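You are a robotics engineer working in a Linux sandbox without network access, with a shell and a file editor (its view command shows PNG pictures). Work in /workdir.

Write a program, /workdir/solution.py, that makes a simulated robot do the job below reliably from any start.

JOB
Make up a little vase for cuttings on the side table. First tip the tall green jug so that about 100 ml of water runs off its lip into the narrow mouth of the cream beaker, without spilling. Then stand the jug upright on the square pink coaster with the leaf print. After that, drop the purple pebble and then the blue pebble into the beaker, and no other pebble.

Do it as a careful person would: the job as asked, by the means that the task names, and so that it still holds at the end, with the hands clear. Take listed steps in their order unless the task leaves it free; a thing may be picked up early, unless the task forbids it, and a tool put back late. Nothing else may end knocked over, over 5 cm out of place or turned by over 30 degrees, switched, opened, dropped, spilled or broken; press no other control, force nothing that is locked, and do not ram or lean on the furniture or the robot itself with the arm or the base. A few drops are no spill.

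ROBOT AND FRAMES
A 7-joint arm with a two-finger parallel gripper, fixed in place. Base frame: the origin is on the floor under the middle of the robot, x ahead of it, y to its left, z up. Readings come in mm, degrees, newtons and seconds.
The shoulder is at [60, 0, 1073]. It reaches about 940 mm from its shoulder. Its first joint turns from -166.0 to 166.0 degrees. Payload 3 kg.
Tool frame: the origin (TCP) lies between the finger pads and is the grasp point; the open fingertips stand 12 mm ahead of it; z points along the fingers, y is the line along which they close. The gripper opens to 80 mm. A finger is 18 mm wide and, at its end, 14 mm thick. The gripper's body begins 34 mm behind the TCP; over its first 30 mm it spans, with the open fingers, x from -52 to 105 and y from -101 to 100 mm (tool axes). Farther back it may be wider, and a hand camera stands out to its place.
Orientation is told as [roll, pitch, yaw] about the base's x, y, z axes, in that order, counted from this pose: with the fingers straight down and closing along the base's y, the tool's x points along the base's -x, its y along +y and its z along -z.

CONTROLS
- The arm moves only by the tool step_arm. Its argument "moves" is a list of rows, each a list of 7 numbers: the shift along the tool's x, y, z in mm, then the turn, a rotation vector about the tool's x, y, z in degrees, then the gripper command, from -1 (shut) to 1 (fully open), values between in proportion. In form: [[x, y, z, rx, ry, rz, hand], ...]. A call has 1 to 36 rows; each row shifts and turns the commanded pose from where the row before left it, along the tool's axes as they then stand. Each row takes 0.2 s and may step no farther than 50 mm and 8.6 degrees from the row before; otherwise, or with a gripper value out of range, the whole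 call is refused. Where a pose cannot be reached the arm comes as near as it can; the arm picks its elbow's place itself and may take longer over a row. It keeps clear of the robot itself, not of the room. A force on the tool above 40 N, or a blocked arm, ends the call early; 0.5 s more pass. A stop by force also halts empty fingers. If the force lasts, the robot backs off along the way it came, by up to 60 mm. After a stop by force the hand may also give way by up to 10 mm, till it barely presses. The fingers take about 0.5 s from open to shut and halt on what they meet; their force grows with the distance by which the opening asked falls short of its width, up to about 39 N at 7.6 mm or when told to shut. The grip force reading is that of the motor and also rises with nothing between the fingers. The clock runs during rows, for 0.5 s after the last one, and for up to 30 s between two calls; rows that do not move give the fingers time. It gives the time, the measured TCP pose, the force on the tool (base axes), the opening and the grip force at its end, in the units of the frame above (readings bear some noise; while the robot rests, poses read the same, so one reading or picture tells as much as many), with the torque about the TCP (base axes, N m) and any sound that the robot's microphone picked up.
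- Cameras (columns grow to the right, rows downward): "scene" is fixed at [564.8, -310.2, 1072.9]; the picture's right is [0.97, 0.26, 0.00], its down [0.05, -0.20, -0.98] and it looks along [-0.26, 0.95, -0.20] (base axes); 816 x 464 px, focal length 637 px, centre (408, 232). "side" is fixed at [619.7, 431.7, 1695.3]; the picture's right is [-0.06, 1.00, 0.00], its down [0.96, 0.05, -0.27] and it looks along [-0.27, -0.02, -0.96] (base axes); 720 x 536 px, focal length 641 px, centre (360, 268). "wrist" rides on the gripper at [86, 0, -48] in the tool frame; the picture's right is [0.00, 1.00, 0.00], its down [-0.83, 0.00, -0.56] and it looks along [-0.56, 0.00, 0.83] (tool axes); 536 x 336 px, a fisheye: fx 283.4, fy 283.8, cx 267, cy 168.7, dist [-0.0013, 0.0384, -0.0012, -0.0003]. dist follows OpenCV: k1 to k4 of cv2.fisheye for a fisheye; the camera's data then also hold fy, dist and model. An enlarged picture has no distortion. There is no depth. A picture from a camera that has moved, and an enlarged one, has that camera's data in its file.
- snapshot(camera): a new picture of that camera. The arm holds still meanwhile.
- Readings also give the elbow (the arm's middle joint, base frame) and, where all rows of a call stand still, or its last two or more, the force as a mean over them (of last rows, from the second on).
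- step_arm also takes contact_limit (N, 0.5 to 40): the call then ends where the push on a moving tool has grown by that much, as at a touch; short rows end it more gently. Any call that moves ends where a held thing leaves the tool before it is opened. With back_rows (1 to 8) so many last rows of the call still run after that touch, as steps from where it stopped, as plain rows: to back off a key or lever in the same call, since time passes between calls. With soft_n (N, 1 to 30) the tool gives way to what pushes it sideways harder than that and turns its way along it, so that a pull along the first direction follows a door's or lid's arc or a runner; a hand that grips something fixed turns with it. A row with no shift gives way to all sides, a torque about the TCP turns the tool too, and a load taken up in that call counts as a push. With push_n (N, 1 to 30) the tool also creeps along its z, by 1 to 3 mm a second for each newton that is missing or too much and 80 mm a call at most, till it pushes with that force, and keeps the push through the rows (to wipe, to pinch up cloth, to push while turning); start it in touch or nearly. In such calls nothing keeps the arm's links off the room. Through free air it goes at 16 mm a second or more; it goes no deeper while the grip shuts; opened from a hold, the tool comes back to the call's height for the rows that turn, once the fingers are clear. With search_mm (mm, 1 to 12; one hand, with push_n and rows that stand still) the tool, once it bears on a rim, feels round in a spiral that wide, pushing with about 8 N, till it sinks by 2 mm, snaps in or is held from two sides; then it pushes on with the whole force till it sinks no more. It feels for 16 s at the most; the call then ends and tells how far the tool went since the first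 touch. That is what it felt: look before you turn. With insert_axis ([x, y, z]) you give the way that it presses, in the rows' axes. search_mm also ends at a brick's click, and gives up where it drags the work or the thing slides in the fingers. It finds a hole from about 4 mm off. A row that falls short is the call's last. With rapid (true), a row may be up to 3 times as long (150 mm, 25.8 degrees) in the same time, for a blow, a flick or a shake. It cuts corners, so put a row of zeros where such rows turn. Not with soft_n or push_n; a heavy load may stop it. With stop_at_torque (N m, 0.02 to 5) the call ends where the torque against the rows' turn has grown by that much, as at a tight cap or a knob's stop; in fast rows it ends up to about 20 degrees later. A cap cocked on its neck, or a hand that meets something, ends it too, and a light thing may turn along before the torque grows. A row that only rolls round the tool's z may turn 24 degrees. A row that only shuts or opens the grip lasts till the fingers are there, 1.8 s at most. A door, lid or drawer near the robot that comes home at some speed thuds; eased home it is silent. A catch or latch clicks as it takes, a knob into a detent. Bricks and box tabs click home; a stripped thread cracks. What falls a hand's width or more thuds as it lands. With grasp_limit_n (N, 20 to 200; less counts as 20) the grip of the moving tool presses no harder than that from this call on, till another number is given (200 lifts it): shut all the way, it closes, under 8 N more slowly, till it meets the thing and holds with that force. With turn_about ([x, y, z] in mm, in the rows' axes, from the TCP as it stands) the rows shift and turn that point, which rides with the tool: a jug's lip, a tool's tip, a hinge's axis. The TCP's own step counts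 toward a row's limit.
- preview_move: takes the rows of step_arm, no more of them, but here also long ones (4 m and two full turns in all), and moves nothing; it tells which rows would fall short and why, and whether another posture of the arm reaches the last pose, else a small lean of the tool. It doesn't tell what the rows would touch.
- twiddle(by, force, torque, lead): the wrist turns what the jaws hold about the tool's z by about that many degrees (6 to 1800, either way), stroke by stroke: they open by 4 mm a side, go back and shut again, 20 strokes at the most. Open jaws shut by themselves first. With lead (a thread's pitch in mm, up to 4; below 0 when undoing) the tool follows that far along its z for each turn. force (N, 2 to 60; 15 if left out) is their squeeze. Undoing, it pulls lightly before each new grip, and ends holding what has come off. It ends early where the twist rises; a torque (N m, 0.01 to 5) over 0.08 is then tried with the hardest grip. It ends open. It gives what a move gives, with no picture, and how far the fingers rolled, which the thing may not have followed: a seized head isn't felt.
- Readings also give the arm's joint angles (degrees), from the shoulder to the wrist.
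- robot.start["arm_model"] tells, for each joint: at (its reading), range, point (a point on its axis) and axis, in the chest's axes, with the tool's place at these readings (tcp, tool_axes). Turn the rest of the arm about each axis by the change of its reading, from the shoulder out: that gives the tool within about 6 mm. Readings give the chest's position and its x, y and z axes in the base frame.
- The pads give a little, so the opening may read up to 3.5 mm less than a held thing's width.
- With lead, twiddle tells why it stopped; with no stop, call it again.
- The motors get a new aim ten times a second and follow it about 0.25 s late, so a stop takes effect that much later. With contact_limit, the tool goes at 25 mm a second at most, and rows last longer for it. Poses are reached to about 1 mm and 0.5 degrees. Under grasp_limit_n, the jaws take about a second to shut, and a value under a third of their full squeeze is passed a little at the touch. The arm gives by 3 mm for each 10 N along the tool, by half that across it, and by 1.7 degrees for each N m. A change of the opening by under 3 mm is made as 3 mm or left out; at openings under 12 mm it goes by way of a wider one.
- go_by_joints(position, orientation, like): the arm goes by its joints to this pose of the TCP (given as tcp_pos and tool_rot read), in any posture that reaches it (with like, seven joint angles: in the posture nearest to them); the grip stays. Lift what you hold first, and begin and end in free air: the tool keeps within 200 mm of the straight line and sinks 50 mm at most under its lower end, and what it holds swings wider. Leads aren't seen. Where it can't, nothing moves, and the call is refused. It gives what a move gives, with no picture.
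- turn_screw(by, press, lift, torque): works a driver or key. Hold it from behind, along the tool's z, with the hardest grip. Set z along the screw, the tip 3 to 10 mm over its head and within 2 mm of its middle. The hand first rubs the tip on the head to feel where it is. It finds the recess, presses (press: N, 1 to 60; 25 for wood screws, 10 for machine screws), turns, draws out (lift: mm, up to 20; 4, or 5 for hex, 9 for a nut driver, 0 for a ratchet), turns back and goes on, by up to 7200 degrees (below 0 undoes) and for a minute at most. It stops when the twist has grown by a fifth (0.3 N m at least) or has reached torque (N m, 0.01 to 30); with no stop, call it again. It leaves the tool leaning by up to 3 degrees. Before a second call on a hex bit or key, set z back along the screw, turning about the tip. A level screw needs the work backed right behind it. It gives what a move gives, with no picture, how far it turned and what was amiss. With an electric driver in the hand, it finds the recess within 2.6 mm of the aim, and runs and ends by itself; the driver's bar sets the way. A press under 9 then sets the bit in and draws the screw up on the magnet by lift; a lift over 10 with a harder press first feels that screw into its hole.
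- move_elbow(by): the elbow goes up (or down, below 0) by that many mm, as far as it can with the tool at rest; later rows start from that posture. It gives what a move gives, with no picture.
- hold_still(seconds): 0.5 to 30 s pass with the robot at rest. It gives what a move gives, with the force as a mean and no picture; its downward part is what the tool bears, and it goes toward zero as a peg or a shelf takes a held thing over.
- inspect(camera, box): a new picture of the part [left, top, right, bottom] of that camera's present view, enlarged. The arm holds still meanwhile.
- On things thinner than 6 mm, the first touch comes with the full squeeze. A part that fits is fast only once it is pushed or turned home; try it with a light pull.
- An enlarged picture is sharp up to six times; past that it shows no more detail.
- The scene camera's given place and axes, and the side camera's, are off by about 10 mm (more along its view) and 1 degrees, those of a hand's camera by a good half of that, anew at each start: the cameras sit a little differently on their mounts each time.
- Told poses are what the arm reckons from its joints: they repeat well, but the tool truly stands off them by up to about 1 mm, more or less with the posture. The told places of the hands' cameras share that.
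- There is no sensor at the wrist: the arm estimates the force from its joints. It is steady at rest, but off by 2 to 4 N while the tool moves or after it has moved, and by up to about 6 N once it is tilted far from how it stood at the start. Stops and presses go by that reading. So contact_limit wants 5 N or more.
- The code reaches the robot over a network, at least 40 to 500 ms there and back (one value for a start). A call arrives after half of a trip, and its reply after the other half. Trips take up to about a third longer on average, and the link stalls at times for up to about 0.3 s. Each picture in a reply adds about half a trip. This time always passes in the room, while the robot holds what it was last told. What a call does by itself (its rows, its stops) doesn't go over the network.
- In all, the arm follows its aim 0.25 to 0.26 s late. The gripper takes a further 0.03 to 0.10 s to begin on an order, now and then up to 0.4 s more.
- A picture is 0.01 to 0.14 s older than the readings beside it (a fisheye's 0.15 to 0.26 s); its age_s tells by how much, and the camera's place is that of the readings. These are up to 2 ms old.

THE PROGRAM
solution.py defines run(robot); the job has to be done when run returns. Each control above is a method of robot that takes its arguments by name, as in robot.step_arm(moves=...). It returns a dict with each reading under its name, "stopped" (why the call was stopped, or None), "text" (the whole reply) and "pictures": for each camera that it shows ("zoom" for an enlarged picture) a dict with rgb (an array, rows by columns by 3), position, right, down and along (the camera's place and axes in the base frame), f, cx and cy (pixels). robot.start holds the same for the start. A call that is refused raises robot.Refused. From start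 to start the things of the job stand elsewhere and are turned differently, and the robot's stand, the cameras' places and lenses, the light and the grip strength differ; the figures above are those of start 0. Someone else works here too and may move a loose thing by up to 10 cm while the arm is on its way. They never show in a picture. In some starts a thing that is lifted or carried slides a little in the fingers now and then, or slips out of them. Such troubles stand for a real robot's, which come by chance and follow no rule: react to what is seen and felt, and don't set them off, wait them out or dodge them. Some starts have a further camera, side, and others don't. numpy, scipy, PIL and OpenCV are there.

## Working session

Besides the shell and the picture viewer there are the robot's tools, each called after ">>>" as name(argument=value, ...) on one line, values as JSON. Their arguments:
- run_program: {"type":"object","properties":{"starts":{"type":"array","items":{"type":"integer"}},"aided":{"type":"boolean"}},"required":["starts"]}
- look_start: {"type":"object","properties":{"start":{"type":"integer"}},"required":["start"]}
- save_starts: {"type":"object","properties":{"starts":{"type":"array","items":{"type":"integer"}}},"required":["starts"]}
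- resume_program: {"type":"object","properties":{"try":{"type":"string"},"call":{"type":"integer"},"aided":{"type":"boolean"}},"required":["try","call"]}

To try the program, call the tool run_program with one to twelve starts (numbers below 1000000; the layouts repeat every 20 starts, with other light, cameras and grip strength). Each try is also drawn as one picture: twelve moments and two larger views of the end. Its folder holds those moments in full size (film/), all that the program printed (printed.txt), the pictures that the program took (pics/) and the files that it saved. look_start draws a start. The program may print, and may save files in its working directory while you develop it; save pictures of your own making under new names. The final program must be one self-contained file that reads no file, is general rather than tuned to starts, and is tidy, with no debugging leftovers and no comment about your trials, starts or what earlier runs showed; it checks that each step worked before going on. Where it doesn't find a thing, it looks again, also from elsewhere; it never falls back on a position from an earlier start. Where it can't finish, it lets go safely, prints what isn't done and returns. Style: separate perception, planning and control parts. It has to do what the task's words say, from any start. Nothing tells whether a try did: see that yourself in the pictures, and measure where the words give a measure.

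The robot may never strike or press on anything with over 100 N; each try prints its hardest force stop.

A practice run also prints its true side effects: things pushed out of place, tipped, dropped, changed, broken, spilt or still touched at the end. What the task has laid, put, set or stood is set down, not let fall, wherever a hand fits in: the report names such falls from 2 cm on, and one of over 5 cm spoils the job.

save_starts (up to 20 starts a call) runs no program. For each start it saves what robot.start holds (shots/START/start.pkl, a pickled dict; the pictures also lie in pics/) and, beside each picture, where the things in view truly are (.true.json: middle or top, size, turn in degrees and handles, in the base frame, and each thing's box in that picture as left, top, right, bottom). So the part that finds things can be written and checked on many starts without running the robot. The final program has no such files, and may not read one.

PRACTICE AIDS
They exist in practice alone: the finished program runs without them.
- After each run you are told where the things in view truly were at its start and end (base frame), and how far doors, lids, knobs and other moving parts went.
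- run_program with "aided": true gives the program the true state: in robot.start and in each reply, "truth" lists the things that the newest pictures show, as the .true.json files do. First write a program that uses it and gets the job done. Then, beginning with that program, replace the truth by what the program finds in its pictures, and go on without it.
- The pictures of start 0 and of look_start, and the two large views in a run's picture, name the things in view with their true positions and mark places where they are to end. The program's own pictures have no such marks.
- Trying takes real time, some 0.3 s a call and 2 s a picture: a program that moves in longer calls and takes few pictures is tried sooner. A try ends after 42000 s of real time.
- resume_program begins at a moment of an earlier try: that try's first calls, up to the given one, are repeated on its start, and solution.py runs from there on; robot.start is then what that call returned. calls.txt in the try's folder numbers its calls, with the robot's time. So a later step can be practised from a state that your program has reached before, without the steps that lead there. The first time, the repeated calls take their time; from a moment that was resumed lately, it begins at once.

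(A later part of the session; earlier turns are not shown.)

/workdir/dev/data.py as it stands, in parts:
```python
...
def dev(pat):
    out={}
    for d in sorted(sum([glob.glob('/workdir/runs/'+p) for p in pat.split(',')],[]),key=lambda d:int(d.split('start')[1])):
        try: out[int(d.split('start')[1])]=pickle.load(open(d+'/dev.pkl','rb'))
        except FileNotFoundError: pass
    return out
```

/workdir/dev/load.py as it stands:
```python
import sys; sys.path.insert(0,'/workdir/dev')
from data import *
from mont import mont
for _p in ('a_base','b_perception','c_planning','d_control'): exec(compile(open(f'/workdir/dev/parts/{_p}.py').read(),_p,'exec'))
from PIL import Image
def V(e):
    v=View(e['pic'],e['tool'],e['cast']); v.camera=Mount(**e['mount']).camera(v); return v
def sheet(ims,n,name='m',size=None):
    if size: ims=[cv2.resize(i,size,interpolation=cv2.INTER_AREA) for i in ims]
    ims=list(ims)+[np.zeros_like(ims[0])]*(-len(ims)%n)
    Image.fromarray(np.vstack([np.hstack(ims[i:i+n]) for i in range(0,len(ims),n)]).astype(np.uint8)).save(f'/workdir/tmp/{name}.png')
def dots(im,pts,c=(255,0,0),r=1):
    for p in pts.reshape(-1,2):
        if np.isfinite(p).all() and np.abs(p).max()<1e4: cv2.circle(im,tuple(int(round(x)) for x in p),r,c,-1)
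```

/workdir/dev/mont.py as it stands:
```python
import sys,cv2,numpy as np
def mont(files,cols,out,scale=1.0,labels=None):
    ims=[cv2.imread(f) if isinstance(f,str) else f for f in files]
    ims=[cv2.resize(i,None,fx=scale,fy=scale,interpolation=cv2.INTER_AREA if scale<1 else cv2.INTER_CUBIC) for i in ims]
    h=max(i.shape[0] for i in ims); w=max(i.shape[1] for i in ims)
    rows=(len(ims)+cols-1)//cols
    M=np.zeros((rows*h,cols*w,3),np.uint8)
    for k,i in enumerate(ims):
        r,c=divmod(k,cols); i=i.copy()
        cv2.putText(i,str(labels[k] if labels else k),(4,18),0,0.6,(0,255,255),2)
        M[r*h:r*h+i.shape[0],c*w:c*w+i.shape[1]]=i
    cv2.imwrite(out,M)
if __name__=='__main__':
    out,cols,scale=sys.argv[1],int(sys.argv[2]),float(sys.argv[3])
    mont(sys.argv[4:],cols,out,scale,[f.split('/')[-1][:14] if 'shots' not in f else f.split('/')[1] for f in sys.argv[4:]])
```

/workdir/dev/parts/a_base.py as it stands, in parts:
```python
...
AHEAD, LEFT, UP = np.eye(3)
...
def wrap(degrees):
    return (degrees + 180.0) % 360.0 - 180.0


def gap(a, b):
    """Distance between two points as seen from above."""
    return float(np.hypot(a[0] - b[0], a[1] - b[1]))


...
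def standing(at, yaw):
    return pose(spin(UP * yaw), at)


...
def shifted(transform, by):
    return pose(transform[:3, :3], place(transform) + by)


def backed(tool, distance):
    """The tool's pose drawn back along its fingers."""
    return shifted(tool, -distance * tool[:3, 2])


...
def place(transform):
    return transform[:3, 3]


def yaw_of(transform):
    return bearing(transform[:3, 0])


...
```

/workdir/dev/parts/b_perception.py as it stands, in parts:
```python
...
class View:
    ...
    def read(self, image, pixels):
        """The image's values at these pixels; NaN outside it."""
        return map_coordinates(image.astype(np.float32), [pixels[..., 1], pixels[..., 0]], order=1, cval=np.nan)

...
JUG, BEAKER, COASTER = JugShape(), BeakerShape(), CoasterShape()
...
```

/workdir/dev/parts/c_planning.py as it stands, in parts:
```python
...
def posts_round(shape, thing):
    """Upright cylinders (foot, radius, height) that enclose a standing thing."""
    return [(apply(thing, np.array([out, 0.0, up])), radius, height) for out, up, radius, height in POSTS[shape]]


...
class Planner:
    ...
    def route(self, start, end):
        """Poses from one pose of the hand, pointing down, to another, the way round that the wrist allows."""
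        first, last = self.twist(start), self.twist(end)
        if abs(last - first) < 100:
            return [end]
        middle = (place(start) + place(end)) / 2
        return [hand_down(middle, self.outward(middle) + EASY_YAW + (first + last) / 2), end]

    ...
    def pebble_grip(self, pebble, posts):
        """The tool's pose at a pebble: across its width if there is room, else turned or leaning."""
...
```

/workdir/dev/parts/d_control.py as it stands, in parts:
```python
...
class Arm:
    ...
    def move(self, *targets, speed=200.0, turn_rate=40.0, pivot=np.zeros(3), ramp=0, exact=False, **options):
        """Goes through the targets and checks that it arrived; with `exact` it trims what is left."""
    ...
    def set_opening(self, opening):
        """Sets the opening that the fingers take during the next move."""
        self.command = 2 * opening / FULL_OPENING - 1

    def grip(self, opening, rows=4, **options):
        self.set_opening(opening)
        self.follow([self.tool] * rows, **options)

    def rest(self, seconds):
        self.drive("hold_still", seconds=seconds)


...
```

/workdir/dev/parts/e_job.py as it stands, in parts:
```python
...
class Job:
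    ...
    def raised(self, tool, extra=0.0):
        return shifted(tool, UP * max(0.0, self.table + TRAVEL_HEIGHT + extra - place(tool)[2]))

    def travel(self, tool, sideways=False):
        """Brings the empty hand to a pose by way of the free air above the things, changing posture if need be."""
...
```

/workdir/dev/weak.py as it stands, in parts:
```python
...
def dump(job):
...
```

View /workdir/runs/055_start302/film.png

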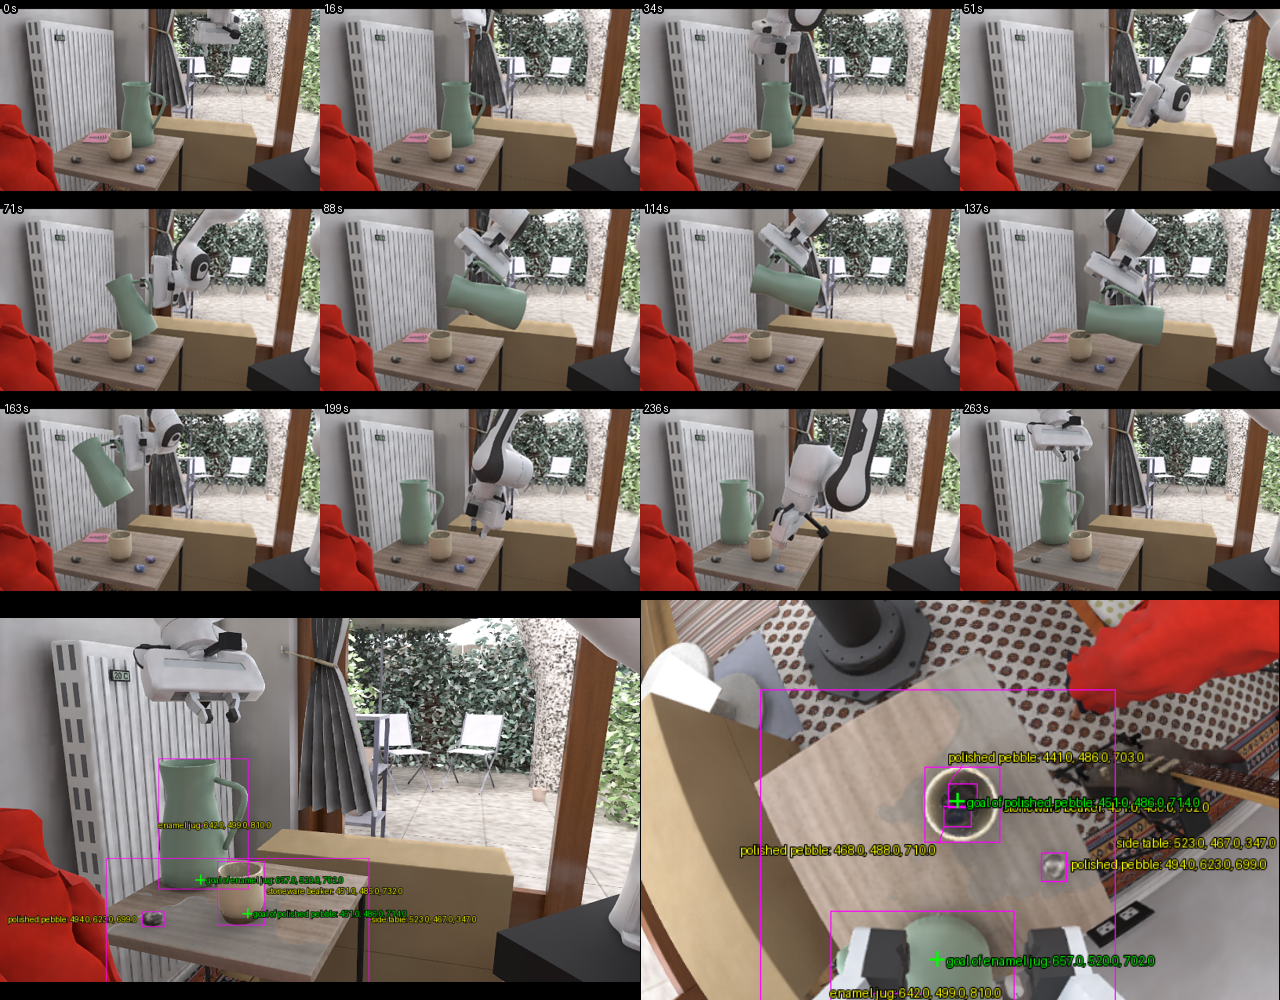

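```bash
cd /workdir && cat > tmp/d1.py <<'E'
exec(open('dev/load.py').read())
D=dev('055*')
for s,(LOG,N) in D.items():
    for i,e in enumerate(LOG):
        if 'release_pebble' in e['tag'] and 'release_pebble' in LOG[i-1]['tag']:
            t=e['tool']; b=e['things']['cream beaker']
            lean=np.degrees(np.arcsin(t[2,0]))
            # which pebble
            sh='purple pebble' if 'purple pebble' in e['things'] else 'blue pebble'
            k=[j for j in range(i) if 'take_pebble' in LOG[j]['tag']][-1]
            pe=LOG[k]; p=pe['things'][sh]
            print(s,sh[:4],'lean',round(lean),'rel yaw',round(wrap(yaw_of(pe['tool'])-yaw_of(p))),'open',e['opening'],'F',e['force'],'tcp-b',np.round(place(t)-place(b),1),'twist',round(yaw_of(t)))
E
python3 tmp/d1.py
```

```text
301 purp lean 0 rel yaw -180 open 25.2 F 35.3 tcp-b [  0.9  -0.  101.1] twist -160
301 blue lean 0 rel yaw 75 open 33.2 F 35.0 tcp-b [ -5.2  -2.7 100.8] twist -167
302 purp lean -16 rel yaw -180 open 25.6 F 21.3 tcp-b [  0.4  -1.1 103.2] twist -88
302 blue lean -16 rel yaw 180 open 25.6 F 21.1 tcp-b [ -6.    9.3 102.8] twist -142
306 purp lean 0 rel yaw -15 open 25.8 F 42.4 tcp-b [  0.1   0.  101.1] twist -3
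306 blue lean -16 rel yaw 180 open 25.2 F 44.0 tcp-b [  2.8 -12.4 102.9] twist -87
310 purp lean 0 rel yaw 180 open 25.5 F 22.0 tcp-b [  0.1   0.2 100.7] twist -50
312 purp lean 16 rel yaw 0 open 25.7 F 24.8 tcp-b [ -1.3  -1.8 103.1] twist 50
312 blue lean 0 rel yaw -165 open 25.7 F 25.0 tcp-b [ -4.4  -6.6 100.9] twist -140
313 purp lean 0 rel yaw -180 open 26.0 F 37.0 tcp-b [  1.1   0.3 100.7] twist -75
313 blue lean 32 rel yaw 75 open 33.5 F 37.7 tcp-b [  2.2   3.  104. ] twist 125
314 purp lean 0 rel yaw 180 open 25.5 F 42.0 tcp-b [ -0.7  -0.3 100.6] twist -149
314 blue lean 16 rel yaw 180 open 24.9 F 40.8 tcp-b [  0.2  -4.8 103. ] twist -71
315 purp lean -16 rel yaw 0 open 25.7 F 26.0 tcp-b [ -0.7   0.6 103.2] twist 160
315 blue lean 0 rel yaw 180 open 25.1 F 26.3 tcp-b [  3.3  -2.5 100.8] twist -62
316 purp lean 0 rel yaw -120 open 32.9 F 28.9 tcp-b [ -0.2   0.1 101. ] twist -40
316 blue lean -16 rel yaw -180 open 25.9 F 30.5 tcp-b [  1.6  -2.6 103.4] twist -65
323 purp lean 0 rel yaw 15 open 26.0 F 45.1 tcp-b [ -0.2  -0.4 101.7] twist 154
323 blue lean -16 rel yaw 180 open 25.2 F 44.8 tcp-b [ -1.5   0.2 102.6] twist -177
331 purp lean 0 rel yaw 0 open 25.2 F 43.7 tcp-b [  0.1   0.1 100.4] twist 49
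331 blue lean 0 rel yaw 180 open 25.1 F 43.6 tcp-b [  5.5   3.5 101. ] twist -110
```

```bash
cd /workdir && ls runs | awk -F_ '{print $1}' | sort | uniq -c | tail -30 | tr '\n' ' '; echo; ls -d runs/03[3-9]* runs/04* runs/05[0-3]* | wc -l; for d in $(ls -d runs/03[3-9]* runs/04* runs/05[0-3]*); do echo "$(basename $d | cut -c1-12) $(tr '\n' ' ' < $d/printed.txt | cut -c1-170)"; done
```

```text
     10 026       1 027       1 028      12 029       1 030      12 031      12 032       1 033       1 034       1 035       1 036       1 037       1 038       1 039       1 040       1 041       1 042       1 043       1 044       1 045       1 046       1 047       1 048       1 049       1 050       1 051       1 052       1 053      12 054      12 055 
21
033_start24 Traceback (most recent call last):   File "solution.py", line 1582, in run     try: _run(robot)          ~~~~^^^^^^^   File "solution.py", line 1531, in run     steps[0][
034_start24 (0, 0, 0, 10) [ -0.2  -1.  102.4] [1.4, 0.0, -3.4] 35.5 [([407.0, 486.0, 711.0], 72)] 
035_start24 (0, 0, -10, 4) [ 0.1 -0.5 92.4] [1.2, 0.8, -2.0] 30.5 [([419.0, 483.0, 707.0], 82)] 
036_start24 (0, 1, -16, 3.2) [-0.4  0.  86.4] [0.9, 0.4, -2.0] 27.5 [([422.0, 485.0, 707.0], 82)] 
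037_start24 (1, 9, 0, 10) [  1.    8.2 102.3] [1.6, 0.2, -2.6] 35.5 [([422.0, 486.0, 711.0], 54)] 
038_start24 (0, -13, 0, 10) [ -1.  -13.6 102.3] [1.9, 0.1, -2.6] 35.5 [([412.0, 480.0, 706.0], 107)] 
039_start24 (0, -4, 0, 10) [  0.6  -5.  103.2] [0.9, 1.6, -2.8] 35.5 [([411.0, 483.0, 705.0], 151)] 
040_start24 (0, 4, 0, 10) [ -0.5   3.7 102.4] [1.1, 0.8, -2.9] 35.5 [([420.0, 486.0, 707.0], 82)] 
041_start24 (0, 1, -26, 4) [ 0.  -0.4 76.9] 27.8 0,0,42/0 0,-16,16/126 > 0,0,42/0 > 0,0,42/0 1,12,13/0 
042_start24 (1, 10, -3, 8) [ 1.2  9.7 99.6] 33.5 0,0,42/0 11,-12,20/64 > 0,0,42/0 > 0,0,42/0 
043_start24 (0, -13, 0, 10) [  0.  -13.9 103.1] 35.5 0,0,42/0 -11,-9,18/50 > 0,0,42/0 > 0,0,42/0 2,11,13/0 
044_start24 (2, 8, -3, 8) [ 1.9  7.5 99.7] 33.5 0,0,42/0 -9,-15,18/83 > 0,0,42/0 > 0,0,42/0 
045_start24 (-1, 9, -3, 8) [-0.7  9.  99.4] 33.5 0,0,42/0 -10,16,30/23 > 0,0,42/0 > 0,0,42/0 
046_start24 
047_start24 (0, 0, 'auto') rel -1,2,97/0 > 1,4,13/0 seen [1.5 4.5] 1 rel 1,4,13/0 0,4,96/0 > 1,4,13/0 2,-17,21/56 
048_start24 (3, 0, 'auto') rel 4,2,96/0 > 15,6,20/111 seen [16.  6.] 1 rel 15,6,20/111 10,3,96/0 > -2,14,21/48 9,-8,18/82 
049_start24 (0, 3, 'auto') rel 0,5,97/0 > -4,16,16/81 seen [-3.5 15.5] 0 rel -4,16,16/81 -1,-1,96/0 > -4,16,16/81 4,-16,16/120 
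050_start24 (-3, 0, 'auto') rel -1,4,96/4 > 13,-10,19/109 seen [14. -9.] 0 rel 13,-10,19/109 -1,0,96/0 > 13,-10,19/110 -2,12,16/83 
051_start24 (0, -3, 'auto') rel -1,-2,96/1 > -1,-8,13/0 seen [-0.5 -7.5] 1 rel -1,-8,13/0 -2,-8,95/1 > 0,-10,13/0 -12,11,17/65 
052_start24 (4, 4, 'auto') rel 3,5,96/0 > -7,-9,17/20 seen [-6.5 -9. ] 1 rel -7,-9,17/20 -7,-9,96/0 > -4,-9,14/0 12,6,25/44 
053_start24 (-4, 4, 'auto') rel -5,5,97/0 > 0,2,13/0 seen [0.5 2. ] 1 rel 0,2,13/0 -1,1,96/0 > 0,1,13/0 -15,2,29/33 
```

```bash
cd /workdir && python3 - <<'E'
exec(open('dev/load.py').read())
LOG,N=dev('055_start306')[306]
for i,e in enumerate(LOG):
    if e['t']>180: print(i,e['t'],e['tag'][:60])
e=LOG[-1]
print({k:(np.round(place(v),1).tolist(),round(yaw_of(v))) for k,v in LOG[-14]['things'].items()})
E
sed -n 100,160p runs/055_start306/calls.txt | tr '\n' ';'; cat dev/build.sh
```

```text
35 183.0 stand_jug/put_jug/check_hold
36 199.6 stand_jug
37 203.2 drop_pebble/take_pebble/find
38 208.4 drop_pebble/take_pebble
39 211.5 drop_pebble/take_pebble
40 221.3 drop_pebble/release_pebble
41 224.4 drop_pebble/release_pebble
42 230.5 drop_pebble/pebble_went_in
43 230.5 drop_pebble/pebble_went_in/zoom
44 234.9 drop_pebble/take_pebble/find
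45 241.0 drop_pebble/take_pebble
46 244.1 drop_pebble/take_pebble
47 253.5 drop_pebble/release_pebble
48 256.6 drop_pebble/release_pebble
49 263.7 drop_pebble/pebble_went_in
50 263.7 drop_pebble/pebble_went_in/zoom
{'pink coaster': ([594.1, 672.6, 689.7], 84), 'cream beaker': ([343.6, 608.5, 689.7], 0), 'green jug': ([595.7, 672.9, 694.7], -115), 'purple pebble': ([462.8, 539.6, 689.7], 0), 'blue pebble': ([384.9, 528.2, 689.7], 77), 'grey pebble': ([468.3, 716.9, 689.7], 59)}
100 160.6 s hold_still;101 160.8 s snapshot;102 161.2 s inspect;103 166.2 s step_arm;104 167.4 s hold_still;105 167.6 s snapshot;106 174.8 s step_arm;107 176.0 s hold_still;108 176.2 s snapshot;109 178.9 s step_arm;110 181.8 s step_arm;111 183.0 s hold_still;112 183.2 s snapshot;113 185.8 s step_arm;114 187.5 s step_arm;115 189.2 s step_arm;116 190.9 s step_arm;117 192.8 s step_arm;118 196.1 s go_by_joints;119 198.4 s step_arm;120 199.6 s hold_still;121 199.8 s snapshot;122 202.1 s step_arm;123 203.2 s hold_still;124 203.4 s snapshot;125 207.2 s step_arm;126 208.4 s hold_still;127 208.7 s snapshot;128 210.3 s step_arm;129 211.5 s hold_still;130 211.7 s snapshot;131 213.9 s step_arm;132 215.9 s step_arm;133 217.2 s step_arm;134 220.1 s step_arm;135 221.3 s hold_still;136 221.5 s snapshot;137 223.2 s step_arm;138 224.4 s hold_still;139 224.6 s snapshot;140 226.4 s step_arm;141 229.3 s step_arm;142 230.5 s hold_still;143 230.7 s snapshot;144 231.0 s inspect;145 233.7 s step_arm;146 234.9 s hold_still;147 235.1 s snapshot;148 239.8 s step_arm;149 241.0 s hold_still;150 241.2 s snapshot;151 242.9 s step_arm;152 244.1 s hold_still;153 244.3 s snapshot;154 246.5 s step_arm;155 248.4 s step_arm;156 249.7 s step_arm;157 252.3 s step_arm;158 253.5 s hold_still;159 253.7 s snapshot;160 255.3 s step_arm;#!/bin/bash
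# build.sh [extra dev files...]  (no args: final program)
cd /workdir/dev/parts; cat a_base.py b_perception.py c_planning.py d_control.py e_job.py > /workdir/solution.py
for f in "$@"; do cat "/workdir/dev/$f" >> /workdir/solution.py; done
python3 -m py_compile /workdir/solution.py && wc -l /workdir/solution.py
```

```bash
cd /workdir && cat dev/data.py | head -40; python3 - <<'E'
exec(open('dev/load.py').read())
LOG,N=dev('054_start40')[40]
for t in LOG[-3]['truth']: print({k:v for k,v in t.items() if k!='box'})
E
```

```text
import pickle,glob,json,numpy as np
def logs(pat='02[23]_start*'):
    out={}
    for d in sorted(sum([glob.glob('/workdir/runs/'+p) for p in pat.split(',')],[]),key=lambda d:int(d.split('start')[1])):
        try: out[int(d.split('start')[1])]={e['tag']:e for e in pickle.load(open(d+'/log.pkl','rb'))}
        except FileNotFoundError: pass
    return out
def shot(s): return pickle.load(open(f'/workdir/shots/{s}/start.pkl','rb'))
def shot_truth(s,cam='scene'):
    t=json.load(open(glob.glob(f'/workdir/shots/{s}/pics/*{cam}.true.json')[0])); return t if isinstance(t,list) else t.get('things',t)
def T(truth,name): return [t for t in truth if name in t['name']]
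def hd(a): return np.array([np.cos(np.radians(a)),np.sin(np.radians(a)),0.])
def tjug(truth):
    t=T(truth,'jug')[0]; c=np.array(t['centre'],float)-26.5*hd(t['yaw']+90.); c[2]=t['foot_top_z'][0]; return c,t['yaw']+90.
def tthing(t): return np.array([*t['centre'][:2],t['foot_top_z'][0]],float),t['yaw']
np.set_printoptions(precision=1,suppress=True,linewidth=200)
def dev(pat):
    out={}
    for d in sorted(sum([glob.glob('/workdir/runs/'+p) for p in pat.split(',')],[]),key=lambda d:int(d.split('start')[1])):
        try: out[int(d.split('start')[1])]=pickle.load(open(d+'/dev.pkl','rb'))
        except FileNotFoundError: pass
    return out
{'name': 'enamel jug', 'centre': [634.0, 544.0, 810.0], 'size': [130.0, 183.0, 230.0], 'yaw': 148.0, 'tilt': 0, 'foot_top_z': [695.0, 925.0]}
{'name': 'stoneware beaker', 'centre': [415.0, 521.0, 732.0], 'size': [76.0, 72.0, 85.0], 'yaw': 83.0, 'tilt': 0, 'foot_top_z': [690.0, 775.0]}
{'name': 'printed coaster', 'centre': [647.0, 566.0, 692.0], 'size': [95.0, 95.0, 5.0], 'yaw': -70.0, 'tilt': 0, 'foot_top_z': [690.0, 695.0]}
{'name': 'polished pebble', 'centre': [412.0, 503.0, 710.0], 'size': [36.0, 27.0, 19.0], 'yaw': 54.0, 'tilt': 121, 'foot_top_z': [689.0, 731.0]}
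{'name': 'polished pebble', 'centre': [414.0, 520.0, 787.0], 'size': [36.0, 27.0, 19.0], 'yaw': 93.0, 'tilt': 0, 'foot_top_z': [777.0, 796.0]}
{'name': 'polished pebble', 'centre': [460.0, 672.0, 699.0], 'size': [36.0, 27.0, 19.0], 'yaw': -135.0, 'tilt': 0, 'foot_top_z': [690.0, 709.0]}
{'name': 'side table', 'centre': [489.0, 517.0, 347.0], 'size': [400.0, 360.0, 685.0], 'yaw': -135.0, 'tilt': 0, 'foot_top_z': [5.0, 690.0]}
```

```bash
cd /workdir && cat > dev/exp3.py <<'E'
# dev: dry drops of a pebble on the table, then into the beaker
def run(robot):
    job=Job(robot); arm=job.arm; P=job.planner; job.table=690.
    def truth(): return robot.snapshot(camera='wrist')['truth']
    tr=robot.snapshot(camera='scene')['truth']
    pebs=[t for t in tr if 'pebble' in t['name']]
    home=np.array([462.8,539.6,690.]); b=np.array([*[t for t in tr if 'beaker' in t['name']][0]['centre'][:2],690.])
    cur=min(pebs,key=lambda t:gap(t['centre'],home)); home=np.array([*cur['centre'][:2],690.]); home2=home+[10,35,0]
    print(cur,b)
    arm.set_opening(50); first=True
    def pick(cur,up):
        p=standing(np.array([*cur['centre'][:2],690.]),cur['yaw']); g=shifted(P.pebble_grip(p,[]),UP*up)
        if first: job.travel(backed(g,90))
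        else: arm.set_opening(50); arm.move(*P.route(arm.tool,backed(g,60)))
        arm.move(g,speed=60,exact=True); arm.grip(0,4); return p,g
    for k in range(20):
        h,op,up=[(83,10,0),(55,3.2,0),(83,3.2,0),(83,50,0),(83,10,5)][k%5]
        p,g=pick(cur,up); first=False; o=arm.opening
        arm.move(shifted(g,UP*30),shifted(g,home2-place(p)+UP*h),speed=90,exact=True); arm.rest(0.5)
        a=min((t for t in truth() if 'pebble' in t['name']),key=lambda t:gap(t['centre'],home2))
        arm.grip(min(80,arm.opening+op)); arm.rest(1.0)
        cur=min((t for t in truth() if 'pebble' in t['name']),key=lambda t:gap(t['centre'],home2))
        print((h,op,up),o,a['tilt'],np.subtract(cur['centre'],a['centre'])[:2].tolist(),cur['tilt'],cur['yaw']-a['yaw'],end='; ')
        if gap(cur['centre'],home2)>70: break
    arm.move(job.raised(arm.tool))
E
dev/build.sh exp3.py
```

```text
1650 /workdir/solution.py
```

>>> run_program(starts=[6], aided=true)

```text
start 6: the program crashed; ended at 7 s after 2 calls; force stops 1, the hardest at 96 N; side effects: enamel jug is still touched; picture: runs/056_start6/film.png
truly, at the start (base frame, mm): enamel jug middle [526.0, 425.0, 805.0], turned -47.0 degrees; stoneware beaker middle [344.0, 610.0, 732.0], turned -142.0 degrees; printed coaster middle [594.0, 675.0, 692.0], turned -6.0 degrees; polished pebble middle [462.0, 540.0, 699.0], turned 3.0 degrees; polished pebble middle [384.0, 529.0, 699.0], turned 82.0 degrees
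truly, at the end (base frame, mm): enamel jug middle [526.0, 425.0, 805.0], turned -47.0 degrees; stoneware beaker middle [344.0, 610.0, 732.0], turned -142.0 degrees; printed coaster middle [594.0, 675.0, 692.0], turned -6.0 degrees; polished pebble middle [462.0, 540.0, 699.0], turned 3.0 degrees; polished pebble middle [384.0, 529.0, 699.0], turned 82.0 degrees; polished pebble middle [469.0, 719.0, 699.0], turned -135.0 degrees; side table middle [497.0, 564.0, 347.0], turned -135.0 degrees
{'name': 'polished pebble', 'centre': [462.0, 540.0, 699.0], 'size': [36.0, 27.0, 19.0], 'yaw': 3.0, 'tilt': 0, 'foot_top_z': [690.0, 709.0]} [344. 610. 690.]
Traceback (most recent call last):
  File "solution.py", line 1643, in run
    p,g=pick(cur,up); first=False; o=arm.opening
        ~~~~^^^^^^^^
  File "solution.py", line 1638, in pick
    if first: job.travel(backed(g,90))
              ~~~~~~~~~~^^^^^^^^^^^^^^
  File "solution.py", line 1143, in travel
    arm.move(self.raised(arm.tool), *self.planner.route(arm.tool, end), tool)
    ~~~~~~~~^^^^^^^^^^^^^^^^^^^^^^^^^^^^^^^^^^^^^^^^^^^^^^^^^^^^^^^^^^^^^^^^^
  File "solution.py", line 1058, in move
    self.follow(poses[1:], **options)
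    ~~~~~~~~~~~^^^^^^^^^^^^^^^^^^^^^^
  File "solution.py", line 1051, in follow
    self.drive("step_arm", moves=rows[first:first + MAX_ROWS], **options)
    ~~~~~~~~~~^^^^^^^^^^^^^^^^^^^^^^^^^^^^^^^^^^^^^^^^^^^^^^^^^^^^^^^^^^^
  File "solution.py", line 1026, in drive
    raise Trouble(self.readings["stopped"])
<run_path>.Trouble: stopped in row 29: the force on the tool passed its limit at 96 N (the readings are from after the stop); the commanded pose is now the measured one
```

```bash
cd /workdir && python3 - <<'E'
s=open('dev/exp3.py').read()
s=s.replace("home=np.array([462.8,539.6,690.]);","home=np.array([384,529.,690.]); posts=posts_round(JUG,standing(np.array([506.6,406.9,690]),43))+posts_round(BEAKER,standing(np.array([344,610.,690]),0));")
s=s.replace("home2=home+[10,35,0]","home2=np.array([480,630.,690])").replace("P.pebble_grip(p,[])","P.pebble_grip(p,posts)").replace("print(cur,b)","")
s=s.replace("arm.move(shifted(g,UP*30),shifted(g,home2-place(p)+UP*h),speed=90,exact=True)","arm.move(shifted(g,UP*(30 if k else 130)),shifted(g,home2-place(p)+UP*(h if k else 130)),shifted(g,home2-place(p)+UP*h),speed=90,exact=True)")
open('dev/exp3.py','w').write(s)
E
dev/build.sh exp3.py
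```

```text
1650 /workdir/solution.py
```

>>> run_program(starts=[6], aided=true)

```text
start 6: the program crashed; ended at 189 s after 132 calls; force stops 0; side effects: none; picture: runs/057_start6/film.png
truly, at the start (base frame, mm): enamel jug middle [526.0, 425.0, 805.0], turned -47.0 degrees; stoneware beaker middle [344.0, 610.0, 732.0], turned -142.0 degrees; printed coaster middle [594.0, 675.0, 692.0], turned -6.0 degrees; polished pebble middle [462.0, 540.0, 699.0], turned 3.0 degrees; polished pebble middle [384.0, 529.0, 699.0], turned 82.0 degrees
truly, at the end (base frame, mm): enamel jug middle [526.0, 425.0, 805.0], turned -47.0 degrees; stoneware beaker middle [344.0, 610.0, 732.0], turned -142.0 degrees; printed coaster middle [594.0, 675.0, 692.0], turned -6.0 degrees; polished pebble middle [378.0, 503.0, 699.0], turned 0.0 degrees; polished pebble middle [460.0, 621.0, 699.0], turned 120.0 degrees; polished pebble middle [469.0, 719.0, 699.0], turned -135.0 degrees; side table middle [497.0, 564.0, 347.0], turned -135.0 degrees
(83, 10, 0) 25.8 0 [-1.0, 0.0] 0 -1.0; (55, 3.2, 0) 26.5 0 [0.0, 0.0] 0 0.0; (83, 3.2, 0) 26.5 0 [0.0, 0.0] 0 0.0; (83, 50, 0) 26.5 2 [34.0, -9.0] 168 27.0; (83, 10, 5) 25.3 168 [0.0, -1.0] 168 -2.0; (83, 10, 0) 27.8 168 [6.0, 0.0] 169 -2.0; (55, 3.2, 0) 28.5 169 [-4.0, 1.0] 168 -1.0; (83, 3.2, 0) 28.5 170 [0.0, 0.0] 168 -1.0; (83, 50, 0) 27.8 168 [1.0, -2.0] 168 -1.0; (83, 10, 5) 28.1 168 [4.0, 1.0] 169 -3.0; (83, 10, 0) 28.5 169 [-38.0, -17.0] 0 13.0; (55, 3.2, 0) 26.0 1 [2.0, 0.0] 0 1.0; (83, 3.2, 0) 25.5 1 [0.0, 0.0] 0 0.0; (83, 50, 0) 25.5 1 [-7.0, -7.0] 0 8.0; Traceback (most recent call last):
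  File "<frozen runpy>", line 203, in _run_module_as_main
  File "<frozen runpy>", line 88, in _run_code
  File "solution.py", line 1644, in run
    arm.move(shifted(g,UP*(30 if k else 130)),shifted(g,home2-place(p)+UP*(h if k else 130)),shifted(g,home2-place(p)+UP*h),speed=90,exact=True); arm.rest(0.5)
    ~~~~~~~~^^^^^^^^^^^^^^^^^^^^^^^^^^^^^^^^^^^^^^^^^^^^^^^^^^^^^^^^^^^^^^^^^^^^^^^^^^^^^^^^^^^^^^^^^^^^^^^^^^^^^^^^^^^^^^^^^^^^^^^^^^^^^^^^^^^^
  File "solution.py", line 1058, in move
    self.follow(poses[1:], **options)
    ~~~~~~~~~~~^^^^^^^^^^^^^^^^^^^^^^
  File "solution.py", line 1051, in follow
    self.drive("step_arm", moves=rows[first:first + MAX_ROWS], **options)
    ~~~~~~~~~~^^^^^^^^^^^^^^^^^^^^^^^^^^^^^^^^^^^^^^^^^^^^^^^^^^^^^^^^^^^
  File "solution.py", line 1026, in drive
    raise Trouble(self.readings["stopped"])
<run_path>.Trouble: stopped in row 5: the held thing left the tool; the commanded pose is now the measured one
```

```bash
cd /workdir
python3 - <<'E'
s=open('dev/exp3.py').read()
a=s.index("    for k in range(20):"); b=s.index("    arm.move(job.raised")
s=s[:a]+'''    res={}
    for k in range(21):
        v='ABC'[k%3]; h=83
        try:
            p,g=pick(cur,0); first=False
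            arm.move(shifted(g,UP*(30 if k else 130)),shifted(g,home2-place(p)+UP*(h if k else 130)),shifted(g,home2-place(p)+UP*h),speed=90,exact=True); arm.rest(0.5)
            o=arm.opening
            a=min((t for t in truth() if 'pebble' in t['name']),key=lambda t:gap(t['centre'],home2))
            if v=='A': arm.grip(o+10)
            if v=='B': arm.grip(o+3.2); arm.grip(o+10,1)
            if v=='C':
                fs=[]
                for d in (-4.6,-1.5,1.6,4.7): arm.grip(o+d,1); fs.append((round(arm.opening-o,1),round(arm.readings['gripper_force'])))
                if k==2: print(fs)
            arm.rest(1.0)
        except Trouble as e:
            print('slip',k,str(e)[:40]); a=None; arm.grip(50); arm.move(shifted(arm.tool,UP*60))
        cur=min((t for t in truth() if 'pebble' in t['name']),key=lambda t:gap(t['centre'],home2))
        if a: res.setdefault(v,[]).append('%d%s'%(gap(cur['centre'],a['centre']),'f'*(a['tilt']>90)))
        if gap(cur['centre'],home2)>75: break
    print({k:' '.join(v) for k,v in res.items()})
'''+s[b:]
s=s.replace("cur=min(pebs,key=lambda t:gap(t['centre'],home));","cur=min(pebs,key=lambda t:gap(t['centre'],home));")
open('dev/exp3.py','w').write(s)
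E
dev/build.sh exp3.py
```

```text
1662 /workdir/solution.py
```

>>> run_program(starts=[26,46,66,86], aided=true)

```text
start 26: the program ran to its end; ended at 277 s after 218 calls; force stops 0; side effects: none; picture: runs/058_start26/film.png
truly, at the start (base frame, mm): enamel jug middle [526.0, 425.0, 805.0], turned -47.0 degrees; stoneware beaker middle [344.0, 610.0, 732.0], turned -142.0 degrees; printed coaster middle [594.0, 675.0, 692.0], turned -6.0 degrees; polished pebble middle [462.0, 540.0, 699.0], turned 3.0 degrees; polished pebble middle [384.0, 529.0, 699.0], turned 82.0 degrees
truly, at the end (base frame, mm): enamel jug middle [526.0, 425.0, 805.0], turned -47.0 degrees; stoneware beaker middle [344.0, 610.0, 732.0], turned -142.0 degrees; printed coaster middle [594.0, 674.0, 692.0], turned -5.0 degrees; polished pebble middle [462.0, 540.0, 699.0], turned 3.0 degrees; polished pebble middle [486.0, 632.0, 699.0], turned -21.0 degrees; polished pebble middle [482.0, 716.0, 699.0], turned -128.0 degrees; side table middle [497.0, 564.0, 347.0], turned -135.0 degrees
[(0.3, 22), (0.3, 21), (1.1, 0), (5.2, 0)]
slip 6 the arm fell short of its aim
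slip 7 the arm fell short of its aim
{'A': '0 4 1f 6f 4f 0f', 'B': '0 65 1f 1f 4f 4f', 'C': '1 61 2f 3f 2f 4f 5f'}

start 46: the program ran to its end; ended at 223 s after 159 calls; force stops 0; side effects: none; picture: runs/058_start46/film.png
truly, at the start (base frame, mm): enamel jug middle [526.0, 425.0, 805.0], turned -47.0 degrees; stoneware beaker middle [344.0, 610.0, 732.0], turned -142.0 degrees; printed coaster middle [594.0, 675.0, 692.0], turned -6.0 degrees; polished pebble middle [462.0, 540.0, 699.0], turned 3.0 degrees; polished pebble middle [384.0, 529.0, 699.0], turned 82.0 degrees
truly, at the end (base frame, mm): enamel jug middle [526.0, 425.0, 805.0], turned -47.0 degrees; stoneware beaker middle [344.0, 610.0, 732.0], turned -142.0 degrees; printed coaster middle [594.0, 675.0, 692.0], turned -6.0 degrees; polished pebble middle [462.0, 540.0, 699.0], turned 3.0 degrees; polished pebble middle [405.0, 573.0, 699.0], turned -118.0 degrees; polished pebble middle [469.0, 719.0, 699.0], turned -135.0 degrees; side table middle [497.0, 564.0, 347.0], turned -135.0 degrees
[(0.0, 43), (0.3, 23), (1.3, 0), (4.3, 0)]
{'A': '0 36 0 0 1', 'B': '0 0f 0 4 2', 'C': '1 44f 0 1 90'}

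start 66: the program ran to its end; ended at 327 s after 224 calls; force stops 0; side effects: none; picture: runs/058_start66/film.png
truly, at the start (base frame, mm): enamel jug middle [526.0, 425.0, 805.0], turned -47.0 degrees; stoneware beaker middle [344.0, 610.0, 732.0], turned -142.0 degrees; printed coaster middle [594.0, 675.0, 692.0], turned -6.0 degrees; polished pebble middle [462.0, 540.0, 699.0], turned 3.0 degrees; polished pebble middle [385.0, 529.0, 699.0], turned 81.0 degrees
truly, at the end (base frame, mm): enamel jug middle [526.0, 425.0, 805.0], turned -47.0 degrees; stoneware beaker middle [344.0, 610.0, 732.0], turned -142.0 degrees; printed coaster middle [594.0, 675.0, 692.0], turned -6.0 degrees; polished pebble middle [462.0, 540.0, 699.0], turned 3.0 degrees; polished pebble middle [513.0, 565.0, 699.0], turned 14.0 degrees; polished pebble middle [469.0, 719.0, 699.0], turned -135.0 degrees; side table middle [497.0, 564.0, 347.0], turned -135.0 degrees
[(0.0, 40), (0.3, 21), (1.4, 0), (4.4, 0)]
{'A': '1 4 37 4f 0f 4f 1f', 'B': '1 2 4f 4f 1f 4f 4f', 'C': '1 0 5f 1f 4f 3f 72f'}

start 86: the program ran to its end; ended at 263 s after 201 calls; force stops 0; side effects: none; picture: runs/058_start86/film.png
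truly, at the start (base frame, mm): enamel jug middle [526.0, 425.0, 805.0], turned -47.0 degrees; stoneware beaker middle [344.0, 610.0, 732.0], turned -142.0 degrees; printed coaster middle [594.0, 675.0, 692.0], turned -6.0 degrees; polished pebble middle [462.0, 540.0, 699.0], turned 3.0 degrees; polished pebble middle [384.0, 529.0, 699.0], turned 82.0 degrees
truly, at the end (base frame, mm): enamel jug middle [526.0, 425.0, 805.0], turned -47.0 degrees; stoneware beaker middle [344.0, 610.0, 732.0], turned -142.0 degrees; printed coaster middle [594.0, 675.0, 692.0], turned -6.0 degrees; polished pebble middle [462.0, 540.0, 699.0], turned 3.0 degrees; polished pebble middle [429.0, 686.0, 704.0], turned -62.0 degrees; polished pebble middle [469.0, 719.0, 699.0], turned -135.0 degrees; side table middle [497.0, 564.0, 347.0], turned -135.0 degrees
[(0.5, 23), (0.5, 19), (1.6, 0), (4.6, 0)]
slip 13 stopped in row 6: the held thing left th
{'A': '35 1f 4f 1f 0f 2f 75', 'B': '69f 1f 57f 3f 4f', 'C': '4f 1f 14f 1f 3f 58f'}
```

```bash
cd /workdir
python3 - <<'E'
exec(open('dev/load.py').read())
LOG,N=dev('055_start310')[310]
ims=[]
for i,e in enumerate(LOG):
    if 450<e['t']<475:
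        t=e['tool']; print(i,e['t'],e['tag'][-30:],'lean',round(np.degrees(np.arcsin(t[2,0]))),'yaw',round(yaw_of(t)),np.round(place(t)),{k[:4]:(np.round(place(v)[:2]).tolist(),round(yaw_of(v))) for k,v in e['things'].items() if k[:4] in('blue','crea')})
        if 'zoom' not in e['tag']: ims.append(e['pic']['rgb'])
sheet(ims[:4],2)
E
python3 - <<'E'
s=open('/workdir/dev/exp3.py').read()
s=s.replace("v='ABC'[k%3]; h=83","h=(83,62,45)[k%3]; v='A'").replace("range(21)","range(24)")
s=s.replace("res.setdefault(v,[]).append('%d%s'%(gap(cur['centre'],a['centre']),'f'*(a['tilt']>90)))","res.setdefault(h,[]).append('%d'%gap(cur['centre'],a['centre'])); rec.append((h,o,a,cur,arm.tool))")
s=s.replace("    res={}","    res={}; rec=[]").replace("    print({k:","    import pickle; pickle.dump(rec,open('rec.pkl','wb')); print({k:")
s=s.replace("if gap(cur['centre'],home2)>75: break","if gap(cur['centre'],home2)>95 or cur['centre'][2]>701: break")
open('/workdir/dev/exp3.py','w').write(s)
E
dev/build.sh exp3.py
```

```text
75 455.4 drop_pebble/take_pebble lean 16 yaw -62 [235. 348. 794.] {'crea': ([367.0, 310.0], 0), 'blue': ([247.0, 325.0], 88)}
76 459.3 drop_pebble/take_pebble lean 16 yaw -62 [242. 334. 735.] {'crea': ([367.0, 310.0], 0), 'blue': ([247.0, 326.0], 88)}
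77 471.6 drop_pebble/take_pebble/find lean 34 yaw -64 [226. 365. 982.] {'crea': ([367.0, 310.0], 0), 'blue': ([247.0, 326.0], 88)}
1662 /workdir/solution.py
```

View /workdir/tmp/m.png

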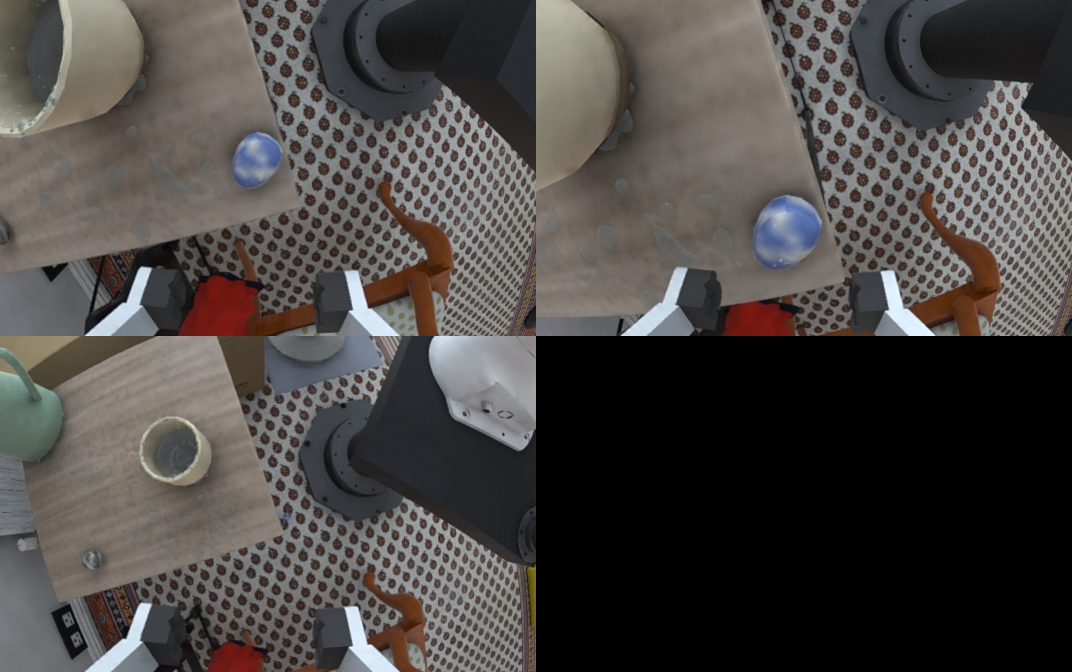

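>>> run_program(starts=[26,46,66,86], aided=true)

```text
start 26: the program ran to its end; ended at 303 s after 223 calls; force stops 0; side effects: my stone tipped; my stone was pushed out of place; picture: runs/059_start26/film.png
truly, at the start (base frame, mm): enamel jug middle [526.0, 425.0, 805.0], turned -47.0 degrees; stoneware beaker middle [344.0, 610.0, 732.0], turned -142.0 degrees; printed coaster middle [594.0, 675.0, 692.0], turned -6.0 degrees; polished pebble middle [462.0, 540.0, 699.0], turned 3.0 degrees; polished pebble middle [384.0, 529.0, 699.0], turned 82.0 degrees
truly, at the end (base frame, mm): enamel jug middle [526.0, 425.0, 805.0], turned -47.0 degrees; stoneware beaker middle [344.0, 610.0, 732.0], turned -142.0 degrees; printed coaster middle [594.0, 675.0, 692.0], turned -6.0 degrees; polished pebble middle [458.0, 539.0, 699.0], turned 0.0 degrees; polished pebble middle [486.0, 524.0, 699.0], turned 13.0 degrees; polished pebble middle [481.0, 630.0, 699.0], turned 158.0 degrees; side table middle [497.0, 564.0, 347.0], turned -135.0 degrees
{83: '33 0 0 0 47 0 0 2', 62: '91 74 0 1 0 0 38 0', 45: '0 1 0 44 4 0 6 0'}

start 46: the program ran to its end; ended at 315 s after 221 calls; force stops 0; side effects: none; picture: runs/059_start46/film.png
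truly, at the start (base frame, mm): enamel jug middle [526.0, 425.0, 805.0], turned -47.0 degrees; stoneware beaker middle [344.0, 610.0, 732.0], turned -142.0 degrees; printed coaster middle [594.0, 675.0, 692.0], turned -6.0 degrees; polished pebble middle [462.0, 540.0, 699.0], turned 3.0 degrees; polished pebble middle [384.0, 529.0, 699.0], turned 82.0 degrees
truly, at the end (base frame, mm): enamel jug middle [526.0, 425.0, 805.0], turned -47.0 degrees; stoneware beaker middle [344.0, 610.0, 732.0], turned -142.0 degrees; printed coaster middle [582.0, 674.0, 692.0], turned -5.0 degrees; polished pebble middle [462.0, 540.0, 699.0], turned 3.0 degrees; polished pebble middle [474.0, 636.0, 699.0], turned 176.0 degrees; polished pebble middle [483.0, 725.0, 699.0], turned -134.0 degrees; side table middle [497.0, 564.0, 347.0], turned -135.0 degrees
slip 13 stopped in row 4: the held thing left th
slip 14 the arm fell short of its aim
{83: '0 1 0 4 3 1 2 1', 62: '1 24 0 6 1 0 46', 45: '0 5 0 0 40 1 8'}

start 66: the program ran to its end; ended at 333 s after 221 calls; force stops 0; side effects: my stone was pushed out of place; picture: runs/059_start66/film.png
truly, at the start (base frame, mm): enamel jug middle [526.0, 425.0, 805.0], turned -47.0 degrees; stoneware beaker middle [344.0, 610.0, 732.0], turned -142.0 degrees; printed coaster middle [594.0, 675.0, 692.0], turned -6.0 degrees; polished pebble middle [462.0, 540.0, 699.0], turned 3.0 degrees; polished pebble middle [385.0, 529.0, 699.0], turned 81.0 degrees
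truly, at the end (base frame, mm): enamel jug middle [526.0, 425.0, 805.0], turned -47.0 degrees; stoneware beaker middle [344.0, 610.0, 732.0], turned -142.0 degrees; printed coaster middle [594.0, 675.0, 692.0], turned -6.0 degrees; polished pebble middle [481.0, 631.0, 699.0], turned 7.0 degrees; polished pebble middle [593.0, 664.0, 704.0], turned -119.0 degrees; polished pebble middle [403.0, 681.0, 699.0], turned -114.0 degrees; side table middle [497.0, 564.0, 347.0], turned -135.0 degrees
{83: '42 90 1 2 0 0 90 0', 62: '1 0 0 0 0 1 2 8', 45: '0 0 0 0 1 4 1 1'}

start 86: the program ran to its end; ended at 258 s after 192 calls; force stops 9, the hardest at 50 N; side effects: my stone was pushed out of place; picture: runs/059_start86/film.png
truly, at the start (base frame, mm): enamel jug middle [526.0, 425.0, 805.0], turned -47.0 degrees; stoneware beaker middle [344.0, 610.0, 732.0], turned -142.0 degrees; printed coaster middle [594.0, 675.0, 692.0], turned -6.0 degrees; polished pebble middle [462.0, 540.0, 699.0], turned 3.0 degrees; polished pebble middle [384.0, 529.0, 699.0], turned 82.0 degrees
truly, at the end (base frame, mm): enamel jug middle [526.0, 425.0, 805.0], turned -47.0 degrees; stoneware beaker middle [344.0, 610.0, 732.0], turned -142.0 degrees; printed coaster middle [594.0, 675.0, 692.0], turned -6.0 degrees; polished pebble middle [468.0, 539.0, 699.0], turned 8.0 degrees; polished pebble middle [401.0, 439.0, 699.0], turned 80.0 degrees; polished pebble middle [485.0, 569.0, 699.0], turned 123.0 degrees; side table middle [497.0, 564.0, 347.0], turned -135.0 degrees
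slip 11 stopped in row 4: the held thing left th
slip 15 stopped in row 3: the force on the tool 
slip 16 stopped in row 3: the force on the tool 
slip 17 stopped in row 3: the force on the tool 
slip 18 stopped in row 3: the force on the tool 
slip 19 stopped in row 3: the force on the tool 
slip 20 stopped in row 3: the force on the tool 
slip 21 stopped in row 3: the force on the tool 
slip 22 stopped in row 3: the force on the tool 
slip 23 stopped in row 3: the force on the tool 
{83: '0 87 36 3 4', 62: '0 1 3 5 1', 45: '6 0 4 61'}
```

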